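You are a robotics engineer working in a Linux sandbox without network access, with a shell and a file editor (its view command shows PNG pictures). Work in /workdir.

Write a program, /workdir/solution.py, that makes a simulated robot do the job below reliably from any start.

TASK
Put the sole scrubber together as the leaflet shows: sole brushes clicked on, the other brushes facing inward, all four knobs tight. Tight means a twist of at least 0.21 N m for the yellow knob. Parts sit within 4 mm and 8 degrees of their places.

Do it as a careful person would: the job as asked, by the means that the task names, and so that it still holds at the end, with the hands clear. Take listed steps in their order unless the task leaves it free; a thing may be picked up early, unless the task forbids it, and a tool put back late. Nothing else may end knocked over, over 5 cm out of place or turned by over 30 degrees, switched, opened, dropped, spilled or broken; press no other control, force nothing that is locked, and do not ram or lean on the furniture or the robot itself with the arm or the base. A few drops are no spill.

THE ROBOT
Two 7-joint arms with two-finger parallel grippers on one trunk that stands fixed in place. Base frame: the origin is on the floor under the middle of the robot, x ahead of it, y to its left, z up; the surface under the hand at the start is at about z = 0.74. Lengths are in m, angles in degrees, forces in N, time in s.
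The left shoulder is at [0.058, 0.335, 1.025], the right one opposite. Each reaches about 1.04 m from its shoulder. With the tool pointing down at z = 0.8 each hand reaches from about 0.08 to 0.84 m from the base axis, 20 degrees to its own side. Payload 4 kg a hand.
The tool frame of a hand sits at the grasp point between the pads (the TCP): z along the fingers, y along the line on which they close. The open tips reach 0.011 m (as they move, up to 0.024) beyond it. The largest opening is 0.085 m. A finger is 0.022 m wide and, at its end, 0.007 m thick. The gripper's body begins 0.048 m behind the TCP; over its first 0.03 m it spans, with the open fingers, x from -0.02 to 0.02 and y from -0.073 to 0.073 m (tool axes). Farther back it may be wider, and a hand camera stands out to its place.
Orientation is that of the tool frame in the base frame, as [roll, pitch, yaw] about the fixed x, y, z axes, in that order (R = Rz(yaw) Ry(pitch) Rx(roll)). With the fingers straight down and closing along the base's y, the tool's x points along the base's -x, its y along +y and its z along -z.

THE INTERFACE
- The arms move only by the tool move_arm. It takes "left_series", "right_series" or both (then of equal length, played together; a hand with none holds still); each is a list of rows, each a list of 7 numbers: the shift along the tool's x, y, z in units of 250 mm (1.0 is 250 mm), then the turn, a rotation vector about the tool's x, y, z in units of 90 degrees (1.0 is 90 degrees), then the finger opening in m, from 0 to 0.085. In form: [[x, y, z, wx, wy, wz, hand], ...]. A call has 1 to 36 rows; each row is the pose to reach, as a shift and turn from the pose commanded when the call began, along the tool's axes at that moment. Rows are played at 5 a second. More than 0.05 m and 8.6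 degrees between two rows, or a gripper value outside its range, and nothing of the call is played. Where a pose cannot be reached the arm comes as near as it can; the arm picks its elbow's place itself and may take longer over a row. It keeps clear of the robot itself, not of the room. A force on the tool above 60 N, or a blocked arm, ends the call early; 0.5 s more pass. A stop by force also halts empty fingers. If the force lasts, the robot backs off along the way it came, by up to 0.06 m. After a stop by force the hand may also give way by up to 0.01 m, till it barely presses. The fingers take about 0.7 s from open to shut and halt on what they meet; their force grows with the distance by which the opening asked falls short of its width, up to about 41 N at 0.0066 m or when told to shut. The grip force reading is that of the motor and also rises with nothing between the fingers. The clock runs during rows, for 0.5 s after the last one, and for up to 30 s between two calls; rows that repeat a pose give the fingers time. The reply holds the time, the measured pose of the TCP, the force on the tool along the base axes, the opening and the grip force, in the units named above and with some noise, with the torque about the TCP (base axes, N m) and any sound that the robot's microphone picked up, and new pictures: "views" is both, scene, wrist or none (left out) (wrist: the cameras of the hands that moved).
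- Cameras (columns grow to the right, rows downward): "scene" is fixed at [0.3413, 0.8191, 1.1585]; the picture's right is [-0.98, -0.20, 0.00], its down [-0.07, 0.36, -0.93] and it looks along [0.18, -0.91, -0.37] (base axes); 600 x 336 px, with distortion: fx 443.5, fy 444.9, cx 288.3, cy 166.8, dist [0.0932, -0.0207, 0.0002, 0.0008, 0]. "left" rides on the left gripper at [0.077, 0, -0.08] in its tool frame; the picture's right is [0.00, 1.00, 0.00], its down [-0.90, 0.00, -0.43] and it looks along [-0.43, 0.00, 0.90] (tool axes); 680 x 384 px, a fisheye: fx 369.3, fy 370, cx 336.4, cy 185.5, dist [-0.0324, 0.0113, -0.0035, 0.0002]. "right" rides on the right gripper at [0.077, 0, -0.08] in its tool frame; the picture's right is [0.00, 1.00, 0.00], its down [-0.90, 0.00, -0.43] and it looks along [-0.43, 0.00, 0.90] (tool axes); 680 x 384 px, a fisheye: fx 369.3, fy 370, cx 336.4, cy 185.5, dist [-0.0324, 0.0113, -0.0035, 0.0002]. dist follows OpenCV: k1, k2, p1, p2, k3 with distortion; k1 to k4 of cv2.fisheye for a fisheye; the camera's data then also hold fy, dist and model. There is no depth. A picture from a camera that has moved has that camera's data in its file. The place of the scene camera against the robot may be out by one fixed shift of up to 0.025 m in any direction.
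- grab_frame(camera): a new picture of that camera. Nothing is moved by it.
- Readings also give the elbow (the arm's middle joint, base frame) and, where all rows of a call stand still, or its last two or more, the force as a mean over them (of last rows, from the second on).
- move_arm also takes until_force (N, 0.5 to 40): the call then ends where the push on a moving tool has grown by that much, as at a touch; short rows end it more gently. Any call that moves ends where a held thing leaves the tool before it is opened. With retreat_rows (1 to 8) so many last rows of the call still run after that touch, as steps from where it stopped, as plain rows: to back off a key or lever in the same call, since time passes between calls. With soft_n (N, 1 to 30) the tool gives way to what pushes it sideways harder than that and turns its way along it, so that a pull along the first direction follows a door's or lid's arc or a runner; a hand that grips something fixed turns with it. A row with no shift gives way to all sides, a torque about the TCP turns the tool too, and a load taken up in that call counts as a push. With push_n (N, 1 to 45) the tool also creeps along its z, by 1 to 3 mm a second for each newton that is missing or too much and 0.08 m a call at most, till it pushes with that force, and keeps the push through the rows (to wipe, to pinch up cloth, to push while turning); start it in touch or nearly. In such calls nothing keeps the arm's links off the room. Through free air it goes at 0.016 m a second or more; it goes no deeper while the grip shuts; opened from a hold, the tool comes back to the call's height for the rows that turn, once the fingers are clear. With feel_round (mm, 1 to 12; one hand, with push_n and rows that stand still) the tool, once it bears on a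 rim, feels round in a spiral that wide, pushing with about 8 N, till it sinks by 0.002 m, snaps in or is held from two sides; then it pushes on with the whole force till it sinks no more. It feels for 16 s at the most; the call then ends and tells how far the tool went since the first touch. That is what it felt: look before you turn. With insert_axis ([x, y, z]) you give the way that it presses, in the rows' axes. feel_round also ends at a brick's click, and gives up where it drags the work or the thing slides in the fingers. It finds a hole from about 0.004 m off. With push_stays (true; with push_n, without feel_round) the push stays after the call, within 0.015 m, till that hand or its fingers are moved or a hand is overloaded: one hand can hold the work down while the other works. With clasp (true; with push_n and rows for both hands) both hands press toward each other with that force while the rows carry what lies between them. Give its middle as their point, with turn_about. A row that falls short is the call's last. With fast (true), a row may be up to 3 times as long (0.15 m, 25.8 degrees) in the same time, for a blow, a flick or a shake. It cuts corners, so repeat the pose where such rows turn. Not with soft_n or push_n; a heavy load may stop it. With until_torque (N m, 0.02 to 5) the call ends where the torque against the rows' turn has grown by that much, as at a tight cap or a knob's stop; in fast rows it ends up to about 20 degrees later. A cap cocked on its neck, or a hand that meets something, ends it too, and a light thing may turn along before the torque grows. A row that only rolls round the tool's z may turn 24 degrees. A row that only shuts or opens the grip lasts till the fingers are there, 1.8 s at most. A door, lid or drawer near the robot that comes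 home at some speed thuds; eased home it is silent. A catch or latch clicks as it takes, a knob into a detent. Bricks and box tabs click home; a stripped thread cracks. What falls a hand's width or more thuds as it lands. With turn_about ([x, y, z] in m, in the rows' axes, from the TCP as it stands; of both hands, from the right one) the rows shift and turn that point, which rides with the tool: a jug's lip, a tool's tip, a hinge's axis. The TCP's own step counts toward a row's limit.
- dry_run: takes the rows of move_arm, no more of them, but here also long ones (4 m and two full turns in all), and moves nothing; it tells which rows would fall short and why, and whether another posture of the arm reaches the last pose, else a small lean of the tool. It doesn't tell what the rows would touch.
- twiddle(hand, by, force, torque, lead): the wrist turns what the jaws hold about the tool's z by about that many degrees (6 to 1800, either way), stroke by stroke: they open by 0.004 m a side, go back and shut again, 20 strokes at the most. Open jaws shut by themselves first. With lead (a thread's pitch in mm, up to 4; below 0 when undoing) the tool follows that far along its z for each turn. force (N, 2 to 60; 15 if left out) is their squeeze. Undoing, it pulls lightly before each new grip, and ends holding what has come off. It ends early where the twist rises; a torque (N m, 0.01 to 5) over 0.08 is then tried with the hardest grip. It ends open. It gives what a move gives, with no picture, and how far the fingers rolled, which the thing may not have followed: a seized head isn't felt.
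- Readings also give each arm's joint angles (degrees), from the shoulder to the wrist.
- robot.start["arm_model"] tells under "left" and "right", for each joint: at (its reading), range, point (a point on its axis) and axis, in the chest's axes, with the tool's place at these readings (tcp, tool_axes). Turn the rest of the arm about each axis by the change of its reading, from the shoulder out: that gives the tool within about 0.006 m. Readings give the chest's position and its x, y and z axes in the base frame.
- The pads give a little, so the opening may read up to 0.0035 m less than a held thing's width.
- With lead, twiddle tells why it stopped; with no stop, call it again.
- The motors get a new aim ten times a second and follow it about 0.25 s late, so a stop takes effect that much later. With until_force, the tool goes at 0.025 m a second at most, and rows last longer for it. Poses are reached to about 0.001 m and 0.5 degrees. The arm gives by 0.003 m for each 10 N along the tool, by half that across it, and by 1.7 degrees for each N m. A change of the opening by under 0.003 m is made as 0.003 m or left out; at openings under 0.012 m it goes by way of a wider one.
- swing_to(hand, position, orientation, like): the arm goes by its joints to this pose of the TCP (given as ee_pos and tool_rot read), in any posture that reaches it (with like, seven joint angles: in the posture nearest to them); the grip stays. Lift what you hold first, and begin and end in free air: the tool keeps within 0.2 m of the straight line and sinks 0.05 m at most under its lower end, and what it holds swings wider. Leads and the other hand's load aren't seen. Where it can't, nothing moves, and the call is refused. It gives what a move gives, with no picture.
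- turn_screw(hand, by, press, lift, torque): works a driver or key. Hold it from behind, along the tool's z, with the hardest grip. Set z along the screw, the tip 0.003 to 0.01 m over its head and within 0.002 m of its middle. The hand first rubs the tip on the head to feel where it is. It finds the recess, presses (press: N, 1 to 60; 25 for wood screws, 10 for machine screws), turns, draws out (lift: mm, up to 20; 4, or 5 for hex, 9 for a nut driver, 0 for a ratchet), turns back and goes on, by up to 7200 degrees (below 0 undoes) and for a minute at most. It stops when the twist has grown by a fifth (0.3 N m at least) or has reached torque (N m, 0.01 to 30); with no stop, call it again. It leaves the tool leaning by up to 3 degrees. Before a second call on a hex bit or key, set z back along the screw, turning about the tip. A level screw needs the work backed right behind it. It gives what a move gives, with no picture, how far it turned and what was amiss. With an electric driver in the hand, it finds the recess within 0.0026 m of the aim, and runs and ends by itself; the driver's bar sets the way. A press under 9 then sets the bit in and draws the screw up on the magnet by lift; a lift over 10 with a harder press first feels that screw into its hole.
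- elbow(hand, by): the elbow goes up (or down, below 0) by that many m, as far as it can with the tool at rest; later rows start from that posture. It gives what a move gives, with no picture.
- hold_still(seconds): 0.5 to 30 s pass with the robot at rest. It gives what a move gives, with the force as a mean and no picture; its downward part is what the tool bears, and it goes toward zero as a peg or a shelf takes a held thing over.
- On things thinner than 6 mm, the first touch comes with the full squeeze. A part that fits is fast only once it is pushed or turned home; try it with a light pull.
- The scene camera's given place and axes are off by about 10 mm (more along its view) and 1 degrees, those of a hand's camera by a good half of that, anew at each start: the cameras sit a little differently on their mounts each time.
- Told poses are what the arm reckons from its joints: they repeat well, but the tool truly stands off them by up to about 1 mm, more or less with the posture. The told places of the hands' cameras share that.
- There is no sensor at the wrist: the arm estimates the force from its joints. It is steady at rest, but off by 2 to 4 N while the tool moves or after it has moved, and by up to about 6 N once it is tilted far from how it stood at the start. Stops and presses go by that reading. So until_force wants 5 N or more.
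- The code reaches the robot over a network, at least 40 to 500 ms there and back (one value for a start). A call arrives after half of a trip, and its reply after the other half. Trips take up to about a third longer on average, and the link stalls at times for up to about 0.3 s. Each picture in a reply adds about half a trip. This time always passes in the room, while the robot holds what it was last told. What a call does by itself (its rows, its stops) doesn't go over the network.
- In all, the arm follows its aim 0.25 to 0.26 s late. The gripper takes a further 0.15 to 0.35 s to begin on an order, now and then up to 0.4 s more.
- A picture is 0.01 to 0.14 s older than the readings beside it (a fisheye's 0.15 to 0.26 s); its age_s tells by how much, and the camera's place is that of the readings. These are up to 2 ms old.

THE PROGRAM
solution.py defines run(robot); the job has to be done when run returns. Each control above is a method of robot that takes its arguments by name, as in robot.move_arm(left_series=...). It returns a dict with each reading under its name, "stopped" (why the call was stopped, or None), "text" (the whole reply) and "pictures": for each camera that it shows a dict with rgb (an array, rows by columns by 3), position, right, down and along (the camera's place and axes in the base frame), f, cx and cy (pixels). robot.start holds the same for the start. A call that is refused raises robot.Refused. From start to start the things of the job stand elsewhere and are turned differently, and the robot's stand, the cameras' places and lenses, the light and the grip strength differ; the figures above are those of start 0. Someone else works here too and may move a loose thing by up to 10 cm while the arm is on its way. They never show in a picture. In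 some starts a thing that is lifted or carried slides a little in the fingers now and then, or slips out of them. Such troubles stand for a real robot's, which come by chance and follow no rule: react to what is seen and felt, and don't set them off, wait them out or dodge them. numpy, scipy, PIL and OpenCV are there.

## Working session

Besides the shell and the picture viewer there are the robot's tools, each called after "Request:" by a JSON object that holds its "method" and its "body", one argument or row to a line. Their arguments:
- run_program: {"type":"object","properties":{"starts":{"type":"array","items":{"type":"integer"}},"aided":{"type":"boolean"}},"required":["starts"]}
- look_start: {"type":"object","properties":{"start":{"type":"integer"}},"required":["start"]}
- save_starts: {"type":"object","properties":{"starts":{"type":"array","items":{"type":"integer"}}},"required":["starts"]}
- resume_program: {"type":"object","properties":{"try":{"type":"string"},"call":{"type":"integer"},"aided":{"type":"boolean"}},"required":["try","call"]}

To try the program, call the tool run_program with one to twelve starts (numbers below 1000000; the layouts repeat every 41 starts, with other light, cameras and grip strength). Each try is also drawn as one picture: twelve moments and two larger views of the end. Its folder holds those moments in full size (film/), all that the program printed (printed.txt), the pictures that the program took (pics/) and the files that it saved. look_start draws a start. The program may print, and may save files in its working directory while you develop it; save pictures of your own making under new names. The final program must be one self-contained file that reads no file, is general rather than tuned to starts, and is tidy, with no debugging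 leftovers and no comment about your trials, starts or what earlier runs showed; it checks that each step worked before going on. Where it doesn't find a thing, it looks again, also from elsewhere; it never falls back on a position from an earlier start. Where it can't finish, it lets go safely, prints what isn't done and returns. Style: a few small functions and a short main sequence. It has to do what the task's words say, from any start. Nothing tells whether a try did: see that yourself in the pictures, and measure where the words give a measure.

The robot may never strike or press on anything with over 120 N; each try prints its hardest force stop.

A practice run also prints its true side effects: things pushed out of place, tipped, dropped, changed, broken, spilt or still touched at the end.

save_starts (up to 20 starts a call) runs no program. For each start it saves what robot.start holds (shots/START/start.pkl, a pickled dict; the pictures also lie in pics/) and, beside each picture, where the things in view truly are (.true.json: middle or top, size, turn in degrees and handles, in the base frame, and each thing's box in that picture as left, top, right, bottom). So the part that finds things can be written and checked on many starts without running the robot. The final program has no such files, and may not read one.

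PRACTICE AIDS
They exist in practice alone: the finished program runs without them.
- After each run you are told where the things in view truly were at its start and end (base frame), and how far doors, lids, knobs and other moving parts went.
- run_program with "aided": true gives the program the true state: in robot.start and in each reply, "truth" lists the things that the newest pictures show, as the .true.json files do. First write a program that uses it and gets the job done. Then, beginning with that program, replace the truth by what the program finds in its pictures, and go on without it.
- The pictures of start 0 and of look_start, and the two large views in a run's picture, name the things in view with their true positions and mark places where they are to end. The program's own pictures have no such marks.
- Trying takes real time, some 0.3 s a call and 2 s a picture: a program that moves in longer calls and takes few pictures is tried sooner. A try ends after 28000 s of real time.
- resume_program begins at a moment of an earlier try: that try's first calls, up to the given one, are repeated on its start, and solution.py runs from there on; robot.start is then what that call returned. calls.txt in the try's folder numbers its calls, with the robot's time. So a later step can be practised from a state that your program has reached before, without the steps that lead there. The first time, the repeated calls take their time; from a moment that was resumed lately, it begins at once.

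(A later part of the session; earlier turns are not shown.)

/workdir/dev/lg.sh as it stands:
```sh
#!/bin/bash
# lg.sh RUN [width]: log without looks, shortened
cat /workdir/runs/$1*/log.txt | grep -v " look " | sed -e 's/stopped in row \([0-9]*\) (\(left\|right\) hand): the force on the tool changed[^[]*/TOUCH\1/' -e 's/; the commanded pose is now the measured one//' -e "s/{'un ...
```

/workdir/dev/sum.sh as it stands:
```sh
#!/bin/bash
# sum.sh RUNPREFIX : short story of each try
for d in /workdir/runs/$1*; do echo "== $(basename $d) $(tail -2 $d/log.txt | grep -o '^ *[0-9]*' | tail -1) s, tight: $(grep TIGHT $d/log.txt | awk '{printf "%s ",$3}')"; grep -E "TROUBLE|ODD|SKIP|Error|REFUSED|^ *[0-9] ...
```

```bash
cd /workdir; dev/sum.sh 028 | head -50; dev/lg.sh 028_start7 150 | grep -n -m1 -B28 -A3 "TROUBLE the sleeve" | cut -d- -f2- | tail -32
```

```text
== 028_start23   2159 s, tight: 
 ODD red toe brush [0.588, 0.211, 0.77] yaw 112.0 tilt 42
 101 relocate knob base
 150 drag_base
 292 relocate sleeve base
 332 relocate toe brush base
 481 TROUBLE the toe brush does not go into its place
 497 heard: thud, thud']
 498 heard: thud, thud']
 ODD red toe brush [0.528, 0.211, 0.755] yaw -85.0 tilt 67 
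 ODD yellow knob [0.964, 0.564, 0.014] yaw 4.0 tilt 65
 687 TROUBLE the fingers did not close on the toe brush as they should
 ODD red toe brush [0.519, 0.211, 0.756] yaw -84.0 tilt 90 
 ODD yellow knob [0.964, 0.564, 0.014] yaw 4.0 tilt 65
 874 hand_over left
 1011 OFF_POST
 1024 OFF_POST
 1060 OFF_POST
 1094 OFF_POST
 1158 OFF_POST
 1193 OFF_POST
 1230 OFF_POST
 1244 OFF_POST
 1266 TROUBLE the sleeve does not go into its place
 ODD yellow knob [0.964, 0.564, 0.014] yaw 4.0 tilt 65
 1459 OFF_POST
 1493 OFF_POST
 1528 OFF_POST
 1549 TROUBLE the sleeve does not go into its place
 ODD yellow knob [0.964, 0.564, 0.014] yaw 4.0 tilt 65
 1747 OFF_POST
 1800 OFF_POST
 1822 TROUBLE the sleeve does not go into its place
 ODD yellow knob [0.964, 0.564, 0.014] yaw 4.0 tilt 65
 2018 OFF_POST
 2056 OFF_POST
 2067 OFF_POST
 2102 OFF_POST
 2116 OFF_POST
 2128 OFF_POST
 2133 TROUBLE the sleeve does not go into its place
== 028_start7   1923 s, tight: 
 ODD red toe brush [0.546, 0.068, 0.756] yaw -1.0 tilt 65
 102 drag_base
 170 CHECK cream sole brush moved 0.0 1.5,0.3,0.2 y-0 t0 m0.31/39 AGAINST
 287 hand_over left
 354 TROUBLE the toe brush sits askew
 ODD red toe brush [0.713, -0.08, 0.811] yaw -89.0 tilt 15
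 654 OFF_POST
 717 OFF_POST
 714 #297 r uf6 [0.6705, -0.1732, 0.7997] [180, 0, -60] w 0.0209 F [-1, 0, 1] TOUCH28
 716 #298 r uf6 [0.6707, -0.1741, 0.7996] [180, 0, -60] w 0.0209 F [-4, 4, 1] 
 717 #299 r [0.6707, -0.1741, 0.7997] [180, 0, -60] w 0.0209 F [-5, 4, 1] 
 717 OFF_POST
 724 #300 r {'push_n': 8, 'feel_round': 5} [0.6694, -0.1748, 0.7992] [-179, 0, -60] w 0.0209 F [0, 1, 0] stopped in row 4 (right hand): it sank and be
 726 #301 r uf6 [0.6693, -0.1748, 0.7992] [-179, 0, -60] w 0.0209 F [0, 0, 0] TOUCH3
 728 #302 r uf6 [0.6701, -0.1746, 0.7992] [-179, 0, -59] w 0.0209 F [-4, 5, 0] 
 730 #303 r [0.6699, -0.1745, 0.7992] [-179, -1, -60] w 0.0209 F [-2, 5, 0] 
 730 OFF_POST
 747 #304 r {'push_n': 8, 'feel_round': 5} [0.6703, -0.1745, 0.7985] [-179, -1, -60] w 0.0202 F [-3, -4, 8] ['the right tool went since the first touc
 750 #305 r [0.6692, -0.1711, 0.8974] [-179, -1, -60] w 0.0202 F [0, 0, -1] 
 752 #306 r [0.671, -0.1742, 0.9048] [-179, -1, -60] w 0.0202 F [0, 0, -1] 
 753 #307 r [0.6704, -0.1732, 0.9032] [180, 0, -60] w 0.0202 F [0, 0, 0] 
 753 INHAND before 1.2,-1.3,-1.2 y0 t-2 m1.00/12 
 753 CHECK base moved 0.2 0.2,2.1,0.0 y0 t0 m0.92/118 
 755 #309 r [0.6699, -0.1723, 0.9005] [-180, 0, -60] w 0.0202 F [0, 0, 0] 
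 755 slide_on right
 757 #310 r uf6 [0.6708, -0.1721, 0.8888] [-180, 0, -60] w 0.0202 F [-1, 0, 0] TOUCH6
 767 #311 r {'push_n': 8, 'feel_round': 5} [0.6707, -0.175, 0.8083] [-179, -1, -60] w 0.0202 F [0, -1, 0] ['the right tool went since the first touch:
 770 #312 r [0.672, -0.1751, 0.9038] [-179, -1, -60] w 0.0202 F [-1, 0, 0] 
 772 #313 r [0.6705, -0.1728, 0.9039] [180, 0, -60] w 0.0202 F [-1, 1, -1] 
 772 INHAND before 0.5,-1.8,-1.5 y0 t-1 m1.00/12 
 772 CHECK base moved 0.2 0.2,2.3,0.0 y0 t0 m0.91/118 
 774 #315 r [0.6705, -0.1716, 0.9002] [180, 0, -60] w 0.0202 F [-1, 0, -1] 
 774 slide_on right
 776 #316 r uf6 [0.6706, -0.1717, 0.8885] [180, 0, -60] w 0.0202 F [0, 0, 0] TOUCH6
 786 #317 r {'push_n': 8, 'feel_round': 5} [0.6713, -0.1751, 0.8084] [-180, 0, -60] w 0.0202 F [-1, 0, -1] ['the right tool went since the first touch
 790 #318 r [0.6709, -0.1759, 0.9039] [-180, 0, -60] w 0.0202 F [-1, 0, 0] 
403: 790 TROUBLE the sleeve does not go into its place
 790 free_hands
 791 #319 r [0.6707, -0.1758, 0.9759] [-180, 0, -60] w 0.0202 F [0, 0, -1] 
 791 put_down sleeve
```

```bash
cd /workdir && dev/lg.sh 028_start7 150 | awk '$1>=325 && $1<=355' | cut -c1-130; echo; dev/lg.sh 028_start23 150 | awk '$1>=362 && $1<=502' | grep -v "CHECK base" | cut -c1-125
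```

```text
 327 #142 r [0.7144, -0.1136, 0.9362] [180, 20, -90] w 0.032 F [0, 0, -1] 
 328 #143 r [0.7138, -0.113, 0.8745] [180, 20, -90] w 0.032 F [1, -1, -1] 
 328 CHECK toe brush moved 1.7 -1.2,1.6,-0.1 y-0 t3 m0.94/82 
 328 INHAND before -1.2,0.6,-0.5 y-0 t-1 m0.79/128 TAKEN
 328 CHECK base moved 0.1 0.9,1.6,0.0 y0 t0 m0.61/127 
 330 #145 r [0.7154, -0.1176, 0.8679] [180, 24, -90] w 0.032 F [1, 0, -1] 
 330 slide_on right
 332 #146 r uf6 [0.7149, -0.1172, 0.8536] [180, 24, -90] w 0.032 F [0, 1, 0] TOUCH6
 336 #147 r {'push_n': 8, 'feel_round': 5} [0.7131, -0.1217, 0.8395] [-179, 29, -89] w 0.032 F [1, -1, -1] stopped in row 4 (right
 338 #148 r uf6 [0.7131, -0.1218, 0.8395] [-179, 29, -89] w 0.032 F [1, -2, 0] TOUCH3
 340 #149 r [0.7134, -0.1216, 0.8717] [-179, 29, -89] w 0.032 F [1, 0, -1] 
 341 #150 r [0.7131, -0.1179, 0.8718] [180, 24, -90] w 0.032 F [2, -1, -2] 
 341 CHECK toe brush moved 7.0 0.0,2.2,0.2 y0 t-5 m0.89/73 
 341 INHAND before 0.0,0.2,-3.2 y0 t-11 m0.79/128 TAKEN
 341 CHECK base moved 0.2 1.0,1.5,0.0 y0 t0 m0.56/122 
 343 #152 r [0.7129, -0.1154, 0.8674] [-180, 18, -90] w 0.032 F [1, 0, -1] 
 343 slide_on right
 345 #153 r uf6 [0.7134, -0.1152, 0.8523] [-180, 18, -90] w 0.032 F [1, 0, 0] TOUCH7
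 349 #154 r {'push_n': 8, 'feel_round': 5} [0.7139, -0.1196, 0.8397] [-180, 21, -89] w 0.032 F [1, 0, 0] stopped in row 4 (right h
 350 #155 r uf6 [0.7139, -0.1196, 0.8397] [-180, 21, -89] w 0.032 F [1, -1, 0] TOUCH3
 350 finish_step toe brush right
 352 #156 r [0.7139, -0.1196, 0.8396] [-180, 21, -89] w 0.041 F [1, -1, 0] 
 354 #157 r [0.7143, -0.1408, 0.8952] [-180, 21, -89] w 0.041 F [1, 0, -1] 
 354 TROUBLE the toe brush sits askew
 354 free_hands

 363 #161 swing l [0.6603, 0.1003, 1.0105] [180, -20, 0] w 0.032 F [-1, 0, 0] 
 365 #162 l [0.6615, 0.0995, 0.9387] [-180, -20, 0] w 0.032 F [0, -1, -2] 
 366 #163 l [0.6612, 0.1008, 0.8648] [180, -20, 0] w 0.032 F [-1, 1, 0] 
 370 #164 l uf6 [0.6619, 0.0995, 0.8211] [180, -20, 0] w 0.032 F [0, 0, 0] TOUCH14
 371 #165 l [0.6617, 0.1004, 0.8212] [180, -20, 0] w 0.044 F [0, 0, 1] 
 373 #166 l [0.6504, 0.0999, 0.8492] [180, -20, 0] w 0.044 F [-1, 0, 0] 
 374 #167 l [0.6508, 0.0996, 0.881] [180, -20, 0] w 0.044 F [0, 0, 0] 
 376 #168 l [0.6506, 0.0995, 0.9542] [180, -20, 0] w 0.044 F [-1, 0, 0] 
 376 CHOSE toe brush [0.697 0.1 0.786] right p20 right p20 cost 3.5
 376 pick toe brush
 377 #169 r [0.3599, -0.5001, 1.1006] [-180, 0, -30] w 0.0419 F [0, 0, 1] 
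 381 #170 swing l [0.3593, 0.5, 1.1002] [-180, 0, 30] w 0.044 F [0, 0, 0] 
 385 #171 swing r [0.6429, 0.1001, 0.954] [180, -20, 0] w 0.0419 F [0, 0, 1] 
 385 CHECK toe brush moved 1.3 1.2,0.7,4.0 y-0 t0 m0.93/148 
 387 #173 r [0.6431, 0.0985, 0.8817] [-180, -20, 0] w 0.0419 F [0, 0, 1] 
 388 #174 r [0.6426, 0.0997, 0.8752] [-180, -20, 0] w 0.0419 F [1, 0, 1] 
 388 CHECK toe brush moved 0.5 0.8,0.4,4.0 y-0 t0 m0.76/124 
 390 #176 r [0.6475, 0.0978, 0.8612] [180, -20, 0] w 0.0419 F [0, 0, 0] 
 393 #177 r uf6 [0.6619, 0.0985, 0.8226] [180, -20, 0] w 0.0419 F [1, 0, 1] 
 394 #178 r [0.6619, 0.0985, 0.823] [180, -20, 0] w 0.032 F [1, 0, 1] 
 396 #179 r [0.6619, 0.0984, 0.937] [180, -20, 0] w 0.032 F [1, 0, 0] 
 398 #180 r [0.6616, 0.098, 1.0091] [180, -20, 0] w 0.032 F [0, -1, 0] 
 398 mount toe brush
 405 #181 swing r [0.7198, -0.0978, 1.0087] [180, -20, 87] w 0.032 F [0, 2, -1] 
 407 #183 r [0.7314, -0.0962, 0.9367] [180, -20, 87] w 0.032 F [-2, 2, 1] 
 408 #184 r [0.7317, -0.0964, 0.874] [-180, -20, 87] w 0.032 F [-1, 2, 0] 
 408 CHECK toe brush moved 10.0 -0.3,4.1,1.2 y-0 t9 m0.69/77 
 408 INHAND before -0.5,1.0,3.2 y-0 t0 m0.76/124 TAKEN
 410 #186 r [0.7323, -0.093, 0.8768] [180, -11, 87] w 0.032 F [0, 1, 0] 
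 410 slide_on right
 412 #187 r uf6 [0.7311, -0.0925, 0.8614] [-180, -11, 87] w 0.032 F [-2, 0, 2] TOUCH6
 427 #188 r {'push_n': 8, 'feel_round': 5} [0.7268, -0.0826, 0.8582] [179, -11, 87] w 0.032 F [0, 2, 9] ['the right tool went
 429 #189 r [0.7264, -0.0851, 0.8729] [179, -11, 87] w 0.032 F [2, -1, -2] 
 430 #190 r [0.7251, -0.0809, 0.8801] [180, -11, 87] w 0.032 F [0, 0, -1] 
 431 #191 r [0.7256, -0.093, 0.8819] [180, -11, 87] w 0.032 F [0, 1, 0] 
 431 CHECK toe brush moved 1.5 -1.5,5.0,0.1 y-0 t-12 m0.71/73 
 431 INHAND before -1.4,5.5,1.2 y-0 t-13 m0.76/124 
 433 #193 r [0.7264, -0.0928, 0.8776] [180, -11, 87] w 0.032 F [0, 1, -1] 
 433 slide_on right
 435 #194 r uf6 [0.7275, -0.092, 0.8605] [180, -11, 87] w 0.032 F [1, 0, 2] TOUCH7
 452 #195 r {'push_n': 8, 'feel_round': 5} [0.7289, -0.0952, 0.8607] [179, -12, 88] w 0.032 F [1, 6, 7] ['the right tool went
 454 #196 r [0.7288, -0.1018, 0.8735] [180, -11, 88] w 0.032 F [3, 2, 0] 
 455 #197 r [0.728, -0.0947, 0.8813] [180, -12, 89] w 0.032 F [0, 0, 0] 
 457 #198 r [0.7288, -0.0926, 0.8813] [180, -11, 87] w 0.032 F [0, 0, -1] 
 457 CHECK toe brush moved 3.5 -0.2,5.0,-0.8 y-0 t-12 m0.70/79 
 457 INHAND before -0.2,6.1,1.8 y-0 t-14 m0.76/124 TAKEN
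 458 #200 r [0.7287, -0.0926, 0.8785] [-180, -12, 87] w 0.032 F [0, 2, 0] 
 458 slide_on right
 461 #201 r uf6 [0.7295, -0.0922, 0.8601] [-180, -12, 87] w 0.032 F [0, 2, 1] TOUCH7
 478 #202 r {'push_n': 8, 'feel_round': 5} [0.7278, -0.0867, 0.858] [180, -12, 86] w 0.032 F [0, 0, 8] ['the right tool went 
 480 #203 r [0.7268, -0.0869, 0.8767] [180, -12, 86] w 0.032 F [3, 0, -2] 
 481 #204 r [0.7267, -0.0868, 0.8819] [-180, -12, 86] w 0.032 F [-1, 1, 0] 
 481 TROUBLE the toe brush does not go into its place
 481 free_hands
 483 #205 r [0.7239, -0.0873, 0.9472] [-180, -12, 86] w 0.032 F [0, 2, 0] 
 484 #206 r [0.6965, -0.0949, 1.0182] [-180, -12, 86] w 0.032 F [1, 1, 0] 
 484 put_down toe brush
 487 #207 swing r [0.5539, 0.1663, 1.0189] [180, -12, 90] w 0.032 F [0, 0, 0] 
 489 #208 r [0.5569, 0.1681, 0.9461] [-180, -12, 90] w 0.032 F [0, 0, 2] 
 491 #209 r [0.5569, 0.168, 0.8715] [-180, -13, 90] w 0.032 F [1, 0, 0] 
 494 #210 r uf6 [0.5579, 0.1685, 0.8385] [180, -13, 90] w 0.032 F [0, 1, 2] TOUCH11
 495 #211 r [0.5577, 0.1684, 0.8385] [180, -12, 90] w 0.044 F [0, 0, 1] 
 497 #212 r [0.5572, 0.1617, 0.8686] [-180, -12, 90] w 0.044 F [-1, 1, 1] ['heard: thud, thud']
 498 #213 r [0.5573, 0.1615, 0.8794] [-180, -12, 90] w 0.044 F [0, 0, 1] ['heard: thud, thud']
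 500 #214 r [0.5573, 0.1616, 0.9537] [-180, -12, 90] w 0.044 F [-1, 1, 2] 
 500 take_stock
 501 #215 l [0.3598, 0.4998, 1.1] [-180, 0, 30] w 0.0851 F [0, 0, 0] 
```

```bash
cd /workdir && wc -l src/*.py && cat src/a_head.py src/b_parts.py src/d_arm.py
```

```text
   90 src/a_head.py
  206 src/b_parts.py
  328 src/c_vision.py
  155 src/d_arm.py
  189 src/e_plan.py
  116 src/f_bench.py
  315 src/g_job.py
 1399 total
"""Puts the sole scrubber together with two arms, in the order of its leaflet."""
from collections import namedtuple
from functools import lru_cache
from itertools import combinations, islice, product, takewhile

import cv2
import numpy as np
from numpy.linalg import inv, norm
from scipy.spatial.transform import Rotation

TABLE = 0.74
HOVER = 0.857       # what hangs above this height clears the posts
TRANSIT = 0.93      # swings begin and end above this height
WIDEST = 0.085
STEEPEST = 124      # fingers that work on the bench point at least so many degrees away from straight up
LEAD = 0.00125      # how far a knob sinks in a turn
ATTEMPTS = 12
LOW, HIGH = np.array([0.32, -0.54]), np.array([0.92, 0.54])      # the part of the bench that is searched
X, Y, UP = np.eye(3)
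ANY_WAY = np.eye(6)      # the three shifts and three turns that a fit may make
ON_TABLE, SHIFTS, NO_WAY = ANY_WAY[:, [0, 1, 5]], ANY_WAY[:, :3], ANY_WAY[:, :0]


class Trouble(Exception):
    """A step did not work out."""


def require(condition, complaint):
    if not condition:
        raise Trouble(complaint)


# ---------------------------------------------------------------- geometry

def unit(vector):
    return np.asarray(vector, float) / max(norm(vector), 1e-9)


def rot(axis, degrees):
    return cv2.Rodrigues(unit(axis) * np.radians(degrees))[0]


def pose(position=(0, 0, 0), turn=np.eye(3)):
    matrix = np.eye(4)
    matrix[:3, :3], matrix[:3, 3] = turn, position
    return matrix


def carry(frame, points):
    return np.asarray(points) @ frame[:3, :3].T + frame[:3, 3]


def shifted(frame, shift):
    return pose(frame[:3, 3] + shift, frame[:3, :3])


def backed(tool, distance):
    return shifted(tool, -distance * tool[:3, 2])


def turned(frame, axis, degrees, about):
    """The frame turned round an axis through a point."""
    return pose(about, rot(axis, degrees)) @ shifted(frame, -about)


def turn_between(a, b):
    return np.degrees(norm(cv2.Rodrigues(a[:3, :3].T @ b[:3, :3])[0]))


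def gap(a, b):
    return norm(a[:3, 3] - b[:3, 3])


def tilt(frame):
    return np.degrees(np.arccos(np.clip(frame[2, 2], -1, 1)))


def heading(frame):
    return np.degrees(np.arctan2(frame[1, 0], frame[0, 0]))


def down(yaw, pitch=0.0):
    """Fingers down, camera on the side of yaw, fingertips leaning toward that side by pitch."""
    return rot(UP, yaw) @ np.diag([1.0, -1.0, -1.0]) @ rot(Y, pitch)


def ramp(value, low, high):
    return np.clip((value - low) / (high - low), 0, 1)


# ---------------------------------------------------------------- the parts

class Solid:
    """An upright prism of one colour; its size and the middle of its underside are given in mm."""

    def __init__(self, colour, size, foot=(0, 0, 0), sides=4, facing=0):
        self.colour, self.half, self.facing = colour, np.array(size) / 2000, facing
        self.middle = np.array(foot) / 1000 + UP * self.half[2]
        angles = (np.arange(sides) + (sides == 4) / 2) * 2 * np.pi / sides
        ring = np.c_[np.cos(angles), np.sin(angles), 0 * angles] * (2 ** 0.5 if sides == 4 else 1)
        self.corners = self.middle + np.r_[ring - UP, ring + UP] * self.half
        grid = np.array(list(product(*(np.linspace(-1, 1, int(length / 6) + 2) for length in size))))
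        skin = grid[np.abs(grid).max(1) == 1]
        if sides != 4:
            skin[:, :2] /= np.maximum(norm(skin[:, :2], axis=1), 1)[:, None]
        self.skin = self.middle + skin * self.half


def spot(colour, diameter, place):
    """A round patch on the top of a part or, at height 0, on its underside."""
    return Solid(colour, (diameter, diameter, 0), place, 12, 1 if place[2] else -1)


POSTS = [(x, y) for y in (40, -64) for x in (-94.5, 94.5)]
STUDS = [(0, 33), (0, -57)]
MODELS = {
    'base': [Solid('green', (224, 220, 13)), Solid('green', (111, 26, 39), (0, 93, 0)),
             spot('hole', 12, (-47, -98, 13.5)), spot('hole', 12, (47, -98, 13.5)), spot('pale', 14, (0, -98, 13.5)),
             *[Solid(None, (8, 8, 104), (x, y, 0)) for x, y in POSTS]],
    'holder': [Solid('black', (108, 30, 20))],
    'cream sole brush': [Solid('cream', (29, 150, 14)), Solid('cream', (24, 145, 21), (0, 0, 12))],
    'black sole brush': [Solid('black', (29, 150, 13)), Solid('black', (23, 143, 21), (0, 0, 12))],
    'toe brush': [Solid('wood', (90, 13, 85)), Solid('red', (76, 18, 37), (0, -15.5, 42))],
    'sleeve': [spot('bore', 11, (0, 0, 38)), Solid(None, (20, 20, 38), sides=12)],
    'side brush': [Solid('wood', (22, 147, 39.5), (-14, 0, 0)), Solid('blue', (27, 136, 31), (11, 0, 4)),
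                   *[spot('hole', 11, (-14, y, z)) for y in (-52, 52) for z in (0, 39.5)]],
    'knob': [Solid('yellow', (33, 33, 12), (0, 0, 7), 6), Solid('yellow', (21, 21, 7), sides=12),
             spot('hole', 9, (0, 0, 19)), spot('hole', 9, (0, 0, 0))],
}
BASE, HOLDER, CREAM, BLACK, TOE, SLEEVE, SIDE, KNOB = MODELS
FALLEN_SLEEVE = [Solid('shine', (13, 13, 38), (-4, 0, 0), 12), MODELS[SLEEVE][1]]      # it mirrors the ceiling
PERIOD = {HOLDER: 180, CREAM: 180, BLACK: 180, SLEEVE: 30, KNOB: 60}      # a turn that leaves it looking the same

# The leaflet: each part, its place on the base, and how far it slides down into that place.
Seat = namedtuple('Seat', 'kind frame slide')
LEAFLET = [Seat(kind, pose(np.array(place) / 1000, rot(UP, yaw)), slide / 1000) for kind, place, yaw, slide in [
    (CREAM, (0, -12, 14), 0, 7),
    *[(BLACK, (x, -12, 14), 0, 7) for x in (47, -47)],
    (TOE, (0, 93, 18), 0, 22),
    *[(SLEEVE, (x, y, 14), 0, 90) for x, y in POSTS],
    *[(SIDE, (x, -12, 53), yaw, 51) for x, yaw in ((80.5, 180), (-80.5, 0))],
    *[(KNOB, (x, y, 100), 0, 4) for x, y in POSTS]]]


class Part:
    """A thing of a kind at a pose, and how many points of its outline were shown and hit when it was last seen."""

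    def __init__(self, kind, frame, shape=None):
        self.kind, self.frame, self.shape = kind, frame, shape or MODELS[kind]
        self.hits = self.shown = 0

    @property
    def solids(self):
        return FALLEN_SLEEVE if self.kind == SLEEVE and self.frame[2, 2] < 0.7 else self.shape

    @property
    def match(self):
        return self.hits / max(self.shown, 1)

    @property
    def corners(self):
        return carry(self.frame, np.vstack([solid.corners for solid in self.solids]))

    @property
    def skin(self):
        return carry(self.frame, np.vstack([solid.skin for solid in self.solids if not solid.facing]))

    @property
    def middle(self):
        corners = self.corners
        return (corners.min(0) + corners.max(0)) / 2

    def distance(self, points):
        """How near the points come to the boxes round its solids; below 0 inside."""
        local = self.frame[:3, :3].T @ np.reshape(points - self.frame[:3, 3], (-1, 3)).T
        return min((np.abs(local - solid.middle[:, None]) - solid.half[:, None]).max(0).min(initial=1)
                   for solid in self.solids)


def resting(kind, turn, place=(0, 0)):
    """A part turned like that, on the table (a toe brush only stands in its holder) with its middle over place."""
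    part = Part(kind, pose(turn=turn))
    floor = TABLE + 0.0035 * (kind == TOE and tilt(part.frame) < 1)
    part.frame[:3, 3] = *(place[:2] - part.middle[:2]), floor - part.corners[:, 2].min()
    return part


def toppled(part):
    return tilt(part.frame) > 35


def twins(kind, frame):
    """The poses in which a part lies just as it does in this one."""
    frames = [frame @ pose(turn=rot(UP, turn)) for turn in range(0, 360, PERIOD.get(kind, 360))]
    if kind in (SLEEVE, SIDE) and abs(frame[2, 2]) < 0.7:
        frames += [twin @ turned(np.eye(4), X, 180, UP * 0.0195) for twin in frames]
    return frames


def finger_reach(opening):
    """How far the fingertips stand beyond the TCP."""
    return 0.057 * np.sqrt(1 - ((opening / 2 - 0.0055) / 0.057) ** 2) - 0.033


@lru_cache(maxsize=None)
def hand_solids(millimetres):
    """Boxes round a gripper at that opening: six for the fingers, then its palm, wrist and camera."""
    half, tip = millimetres / 2, finger_reach(millimetres / 1000) * 1000
    knuckle = max(half + 32, 50)
    finger = [(22, half + 9, tip - 20, tip), (24, half + 15, tip - 40, tip - 20), (38, knuckle, -48, tip - 40)]
    return [*[Solid(None, (width, outer - half, front - back), (0, side * (outer + half) / 2, back))
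              for width, outer, back, front in finger for side in (1, -1)],
            Solid(None, (40, 2 * max(knuckle, 60), 120), (0, 0, -168)),
            Solid(None, (84, 84, 180), (0, 0, -248)), Solid(None, (60, 50, 62), (70, 0, -130))]


def hand(tool, opening):
    return Part('hand', tool, hand_solids(round(opening * 1000)))


# ---------------------------------------------------------------- rests and grips

# A way to lie on the table, upright first: the part's turn, the solids that show from above, and how to pinch it:
# the hand's yaw, the width between the pads, how high the fingertips end, and where, from the part's middle (mm).
Rest = namedtuple('Rest', 'turn telling yaw width lowest places', defaults=[(0,), 0, 0, 0, ()])
UPRIGHT, ENDS = np.eye(3), [(0, 48), (0, -48)]
RESTS = {
    BASE: [Rest(UPRIGHT)],
    HOLDER: [Rest(UPRIGHT)],
    CREAM: [Rest(UPRIGHT, (0,), 90, 28, 3, [(0, 0), (0, 12), (0, -12)]),
            Rest(rot(Y, 96), (0, 1), 90, 35, 6, ENDS), Rest(rot(Y, 180), (0,), 90, 28, 12, ENDS)],
    TOE: [Rest(UPRIGHT, (0, 1), 0, 32, 58, [(x, 0) for x in (0, 20, -20, 31, -31)]),
          Rest(rot(X, 90)), Rest(rot(X, 67)), Rest(rot(X, -90), (0, 1), 0, 37, 15, [(22, 18), (-22, 18)])],
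    SLEEVE: [Rest(UPRIGHT, (0,), 0, 20, 21, [(0, 0)]), Rest(rot(Y, 90), (0,), 0, 20, 1.5, [(0, 0)])],
    SIDE: [Rest(UPRIGHT, (0, 1), 90, 50, 12, [(0, 0), (0, 15), (0, -15)]),
           Rest(rot(Y, 90), (0,), 90, 40, 18, ENDS), Rest(rot(Y, -90), (1,), 90, 40, 6, ENDS)],
    KNOB: [Rest(UPRIGHT, (0,), 90, 31, 4, [(0, 0)]), Rest(rot(Y, 63), (0, 1), 0, 31, 2, [(2, 0)]),
           Rest(rot(Y, 90), (0, 1), 0, 31, 1.5, [(7, 0)]), Rest(rot(X, 90), (0, 1), 90, 31, 1.5, [(0, -7)]),
           Rest(rot(Y, 180), (0,), 90, 31, 1.5, [(0, 2), (0, -2)])],
}
RESTS[BLACK] = RESTS[CREAM]
TOE_BACK = 0.007      # from the middle of the toe brush's plate to its back

# A grip: the tool's pose in the part's frame, the width between the pads, the opening on the way in, a cost, and what
# it is good for: to 'mount' the part, to 'pass' it to the other hand, or only to 'move' it.
Grip = namedtuple('Grip', 'frame width opening cost use')


@lru_cache(maxsize=None)
def pinches(kind, number):
    """Grips from above on a part in one of its rests, straight down or leaning round the line of closing."""
    rest, small = RESTS[kind][number], kind in (KNOB, SLEEVE)
    model, width, grips = resting(kind, rest.turn if small else rest.turn.round()), rest.width / 1000, []
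    use, room = ('move' if small else 'pass', 0.014) if number else ('mount', 0.01)
    pitches = (0, 20, -20, 40, -40, 50, -50) if number else (0, 10, -10, 20, -20, 30, -30, 42, -42)
    for pitch, place, flip in product(pitches, rest.places, (0, 180)):
        turn = down(rest.yaw + flip, pitch)
        pad = np.array([*place, rest.lowest + np.abs(turn[2]) @ (11, 0, 10)]) / 1000 + UP * TABLE
        tool = pose(pad - turn[:, 2] * (finger_reach(width) - 0.01), turn)
        if Part('hand', tool, hand_solids(rest.width)[6:]).distance(model.skin) > 0.004:
            frame = inv(model.frame) @ tool
            cost = (180 - tilt(frame)) / 10 if use == 'move' else abs(pitch) / 30 + 0.3 * any(place)
            grips.append(Grip(frame, width, width + room, cost, use))
    return grips


@lru_cache(maxsize=None)
def makeshifts(kind):
    """Pinches for moving an upright brush that is far off or hemmed in: askew, high up or near an end."""
    grips = []
    for grip, roll in product(pinches(kind, 0)[:2], (10, -10, 20, -20)):
        slope = np.sin(np.radians(abs(roll)))
        frame = shifted(grip.frame @ turned(np.eye(4), X, roll, UP * 0.012), UP * slope * 0.025)
        grips.append(Grip(frame, grip.width + slope * 0.008, grip.opening + slope * 0.03, 2 + abs(roll) / 10, 'move'))
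    for grip, (along, up) in product(pinches(kind, 0)[::3] if kind != TOE else [], ((0, 0.014), (0.04, 0), (-0.04, 0))):
        grips.append(grip._replace(frame=shifted(grip.frame, (0, along, up)), cost=grip.cost + 2, use='move'))
    return grips


@lru_cache(maxsize=None)
def spans():
    """Grips on the back of the toe brush, across its whole length, which the fingers only just span."""
    return [Grip(pose((x, TOE_BACK - 0.009 + finger_reach(WIDEST), 0.0425), rot(X, -90) @ down(yaw)),
                 WIDEST, WIDEST, 1 + abs(x) * 80, 'pass') for x in (0, 0.008, -0.008, 0.016, -0.016) for yaw in (0, 180)]


def grips_on(part):
    """The grips of the rest that the part's pose is nearest to."""
    number = int(np.argmax([rest.turn[2] @ part.frame[2, :3] for rest in RESTS[part.kind]]))
    if part.kind in (KNOB, SLEEVE):
        return pinches(part.kind, number)
    if part.kind == TOE and number in (1, 2):
        return spans() + pinches(TOE, 0) + makeshifts(TOE)
    return pinches(part.kind, number) if number else pinches(part.kind, 0) + makeshifts(part.kind)


# ---------------------------------------------------------------- the arms

class Arm:
    UPPER, FORE, HAND, STRETCH = 0.421, 0.314, 0.31, 0.722

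    def __init__(self, robot, side):
        self.robot, self.side, self.sign = robot, side, 1 if side == 'left' else -1
        self.shoulder = np.array([0.06, 0.335 * self.sign, 1.025])
        self.lens, self.opening, self.parked, self.heard = Lens(), WIDEST, False, ''
        self.part = self.grip = self.hold = None      # what it holds, by which grip, and how that lies in the tool
        self.note(robot.start)

    def note(self, reply):
        turn = Rotation.from_euler('xyz', reply[self.side + '_tool_rot'], degrees=True).as_matrix()
        self.tool, self.width = pose(reply[self.side + '_ee_pos'], turn), reply[self.side + '_grip_width']
        self.heard += ' '.join(line for line in reply['text'].splitlines() if line.startswith('heard'))
        if self.part:
            self.part.frame = self.tool @ self.hold

    def call(self, control, **arguments):
        """Runs a control, makes sure that a held part is still there, and returns why it stopped early, if it did."""
        reply = getattr(self.robot, control)(**arguments)
        self.note(reply)
        self.parked, stopped = False, reply['stopped'] or ''
        if self.part and ('left the tool' in stopped or not self.squeezing):
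            kind, self.part = self.part.kind, None
            raise Trouble(f'the {kind} slipped out of the fingers')
        return stopped

    @property
    def squeezing(self):
        return self.width > self.opening + 0.0025

    def wrist(self, tool):
        return tool[:3, 3] - self.HAND * tool[:3, 2] - self.shoulder

    def joints(self, tool):
        """The joint angles for a pose, with the elbow up."""
        x, y, z = wrist = self.wrist(tool)
        a, b, c = self.UPPER, self.FORE, norm(wrist)
        bearing, elbow = np.arctan2(y, x), np.arccos(np.clip((c * c - a * a - b * b) / (2 * a * b), -1, 1))
        lean = np.arccos(z / c) - np.arctan2(b * np.sin(elbow), a + b * np.cos(elbow))
        rest = (rot(UP, np.degrees(bearing)) @ rot(Y, np.degrees(lean + elbow))).T @ tool[:3, :3]
        return np.degrees([-self.sign * bearing, lean, 0, elbow, self.sign * np.arctan2(rest[1, 2], rest[0, 2]),
                           np.arccos(np.clip(rest[2, 2], -1, 1)), self.sign * np.arctan2(-rest[2, 1], rest[2, 0])])

    def strain(self, tool):
        """Near 0 for an easy pose, 1 at the edge of what the arm can do, and infinite beyond."""
        if norm(self.wrist(tool)) > self.STRETCH:
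            return np.inf
        elbow, roll, bend, twist = np.abs(self.joints(tool)[3:])
        room = min(elbow - 21, 140 - elbow, 150 - roll, bend - 15, 112 - bend, (165 - twist) / 2)
        return 1 / (1 + room / 10) if room > 0 else np.inf

    def gripper(self):
        return hand(self.tool, self.width)

    def look(self):
        return View(self.robot.grab_frame(camera=self.side)['pictures'][self.side], self.lens, self.gripper())

    def follow(self, poses, **options):
        """Plays poses of the tool as rows."""
        steps = inv(self.tool) @ np.array(poses)
        turns = Rotation.from_matrix(steps[:, :3, :3]).as_rotvec(degrees=True)
        rows = np.c_[steps[:, :3, 3] / 0.25, turns / 90, np.full(len(steps), self.opening)]
        return self.call('move_arm', **{self.side + '_series': rows.tolist()}, **options)

    def line(self, goal, stride):
        count = int(min(34, max(gap(self.tool, goal) / stride, turn_between(self.tool, goal) / 6))) + 1
        turn = cv2.Rodrigues(self.tool[:3, :3].T @ goal[:3, :3])[0]
        return [pose(self.tool[:3, 3] * (1 - share) + goal[:3, 3] * share,
                     self.tool[:3, :3] @ cv2.Rodrigues(turn * share)[0])
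                for share in np.arange(1, count + 1) / count] + [goal]

    def move(self, goal, stride=0.025):
        """Goes straight to a pose through free air, and once more if it ends beside it."""
        for _ in range(2):
            stopped = self.follow(self.line(goal, stride))
            require(not stopped, f'the {self.side} arm was {stopped}')
            if gap(self.tool, goal) < 0.003:
                break
        require(gap(self.tool, goal) < 0.01, f'the {self.side} arm fell short')

    def feel(self, goal, force=6, stride=0.004):
        """Goes slowly toward a pose, and tells whether it touched something on the way."""
        return bool(self.follow(self.line(goal, stride), until_force=force))

    def press(self, force, **options):
        """Pushes straight down."""
        return self.follow([self.tool] * 4, push_n=force, insert_axis=(-self.tool[2, :3]).tolist(), **options)

    def fingers(self, opening):
        self.opening = float(np.clip(opening, 0, WIDEST))
        self.follow([self.tool])

    def spread(self, opening):
        if abs(self.opening - opening) > 0.002:
            self.fingers(opening)

    def swing_straight(self, tool):
        angles = Rotation.from_matrix(tool[:3, :3]).as_euler('xyz', degrees=True)
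        stopped = self.call('swing_to', hand=self.side, position=tool[:3, 3].tolist(), orientation=angles.tolist(),
                            like=self.joints(tool).tolist())
        require(not stopped, f'the swing of the {self.side} arm was {stopped}')

    def swing(self, tool):
        """Goes to a pose by its joints, by way of an easy pose if there is no direct way."""
        try:
            self.swing_straight(tool)
        except self.robot.Refused:
            self.swing_straight(pose((0.52, 0.2 * self.sign, 1.06), down(0)))
            self.swing_straight(tool)

    def above(self, tool, height):
        """The pose raised till all that the hand carries is that high, and drawn in if the arm needs it."""
        things = [hand(tool, self.width)] + ([Part(self.part.kind, tool @ self.hold)] if self.part else [])
        tool = shifted(tool, UP * max(height - min(thing.corners[:, 2].min() for thing in things), 0))
        wrist = self.wrist(tool)
        excess = norm(wrist[:2]) - np.sqrt((self.STRETCH - 0.0005) ** 2 - wrist[2] ** 2)
        return shifted(tool, -unit(wrist * (1, 1, 0)) * max(excess, 0))

    def rise(self):
        for height in (HOVER, TRANSIT):
            goal = self.above(self.tool, height)
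            if goal[2, 3] - self.tool[2, 3] > 0.005:
                self.move(goal)

    def travel(self, tool):
        """Goes up, and over to a pose high above the given one."""
        self.rise()
        self.swing(self.above(tool, TRANSIT))

    def park(self):
        if not self.parked:
            self.travel(pose((0.36, 0.5 * self.sign, 1.1), down(30 * self.sign)))
            self.parked = True

    def reach_for(self, part, grip):
        goal = part.frame @ grip.frame
        self.feel(goal)
        require(gap(self.tool, goal) < 0.005, f'the fingers met something by the {part.kind}')

    def grasp(self, part, grip):
        self.fingers(grip.width - 0.012)
        if abs(self.width - grip.width) > (0.004 if grip.use == 'mount' else 0.008):
            self.fingers(grip.opening)
            raise Trouble(f'the fingers did not close on the {part.kind} as they should')
        self.part, self.grip, self.hold = part, grip, inv(grip.frame)
        self.hold[2, 3] = (inv(self.tool) @ part.frame)[2, 3]

    def let_go(self, room=0.009):
        self.part = None
        self.fingers(self.width + room)
```

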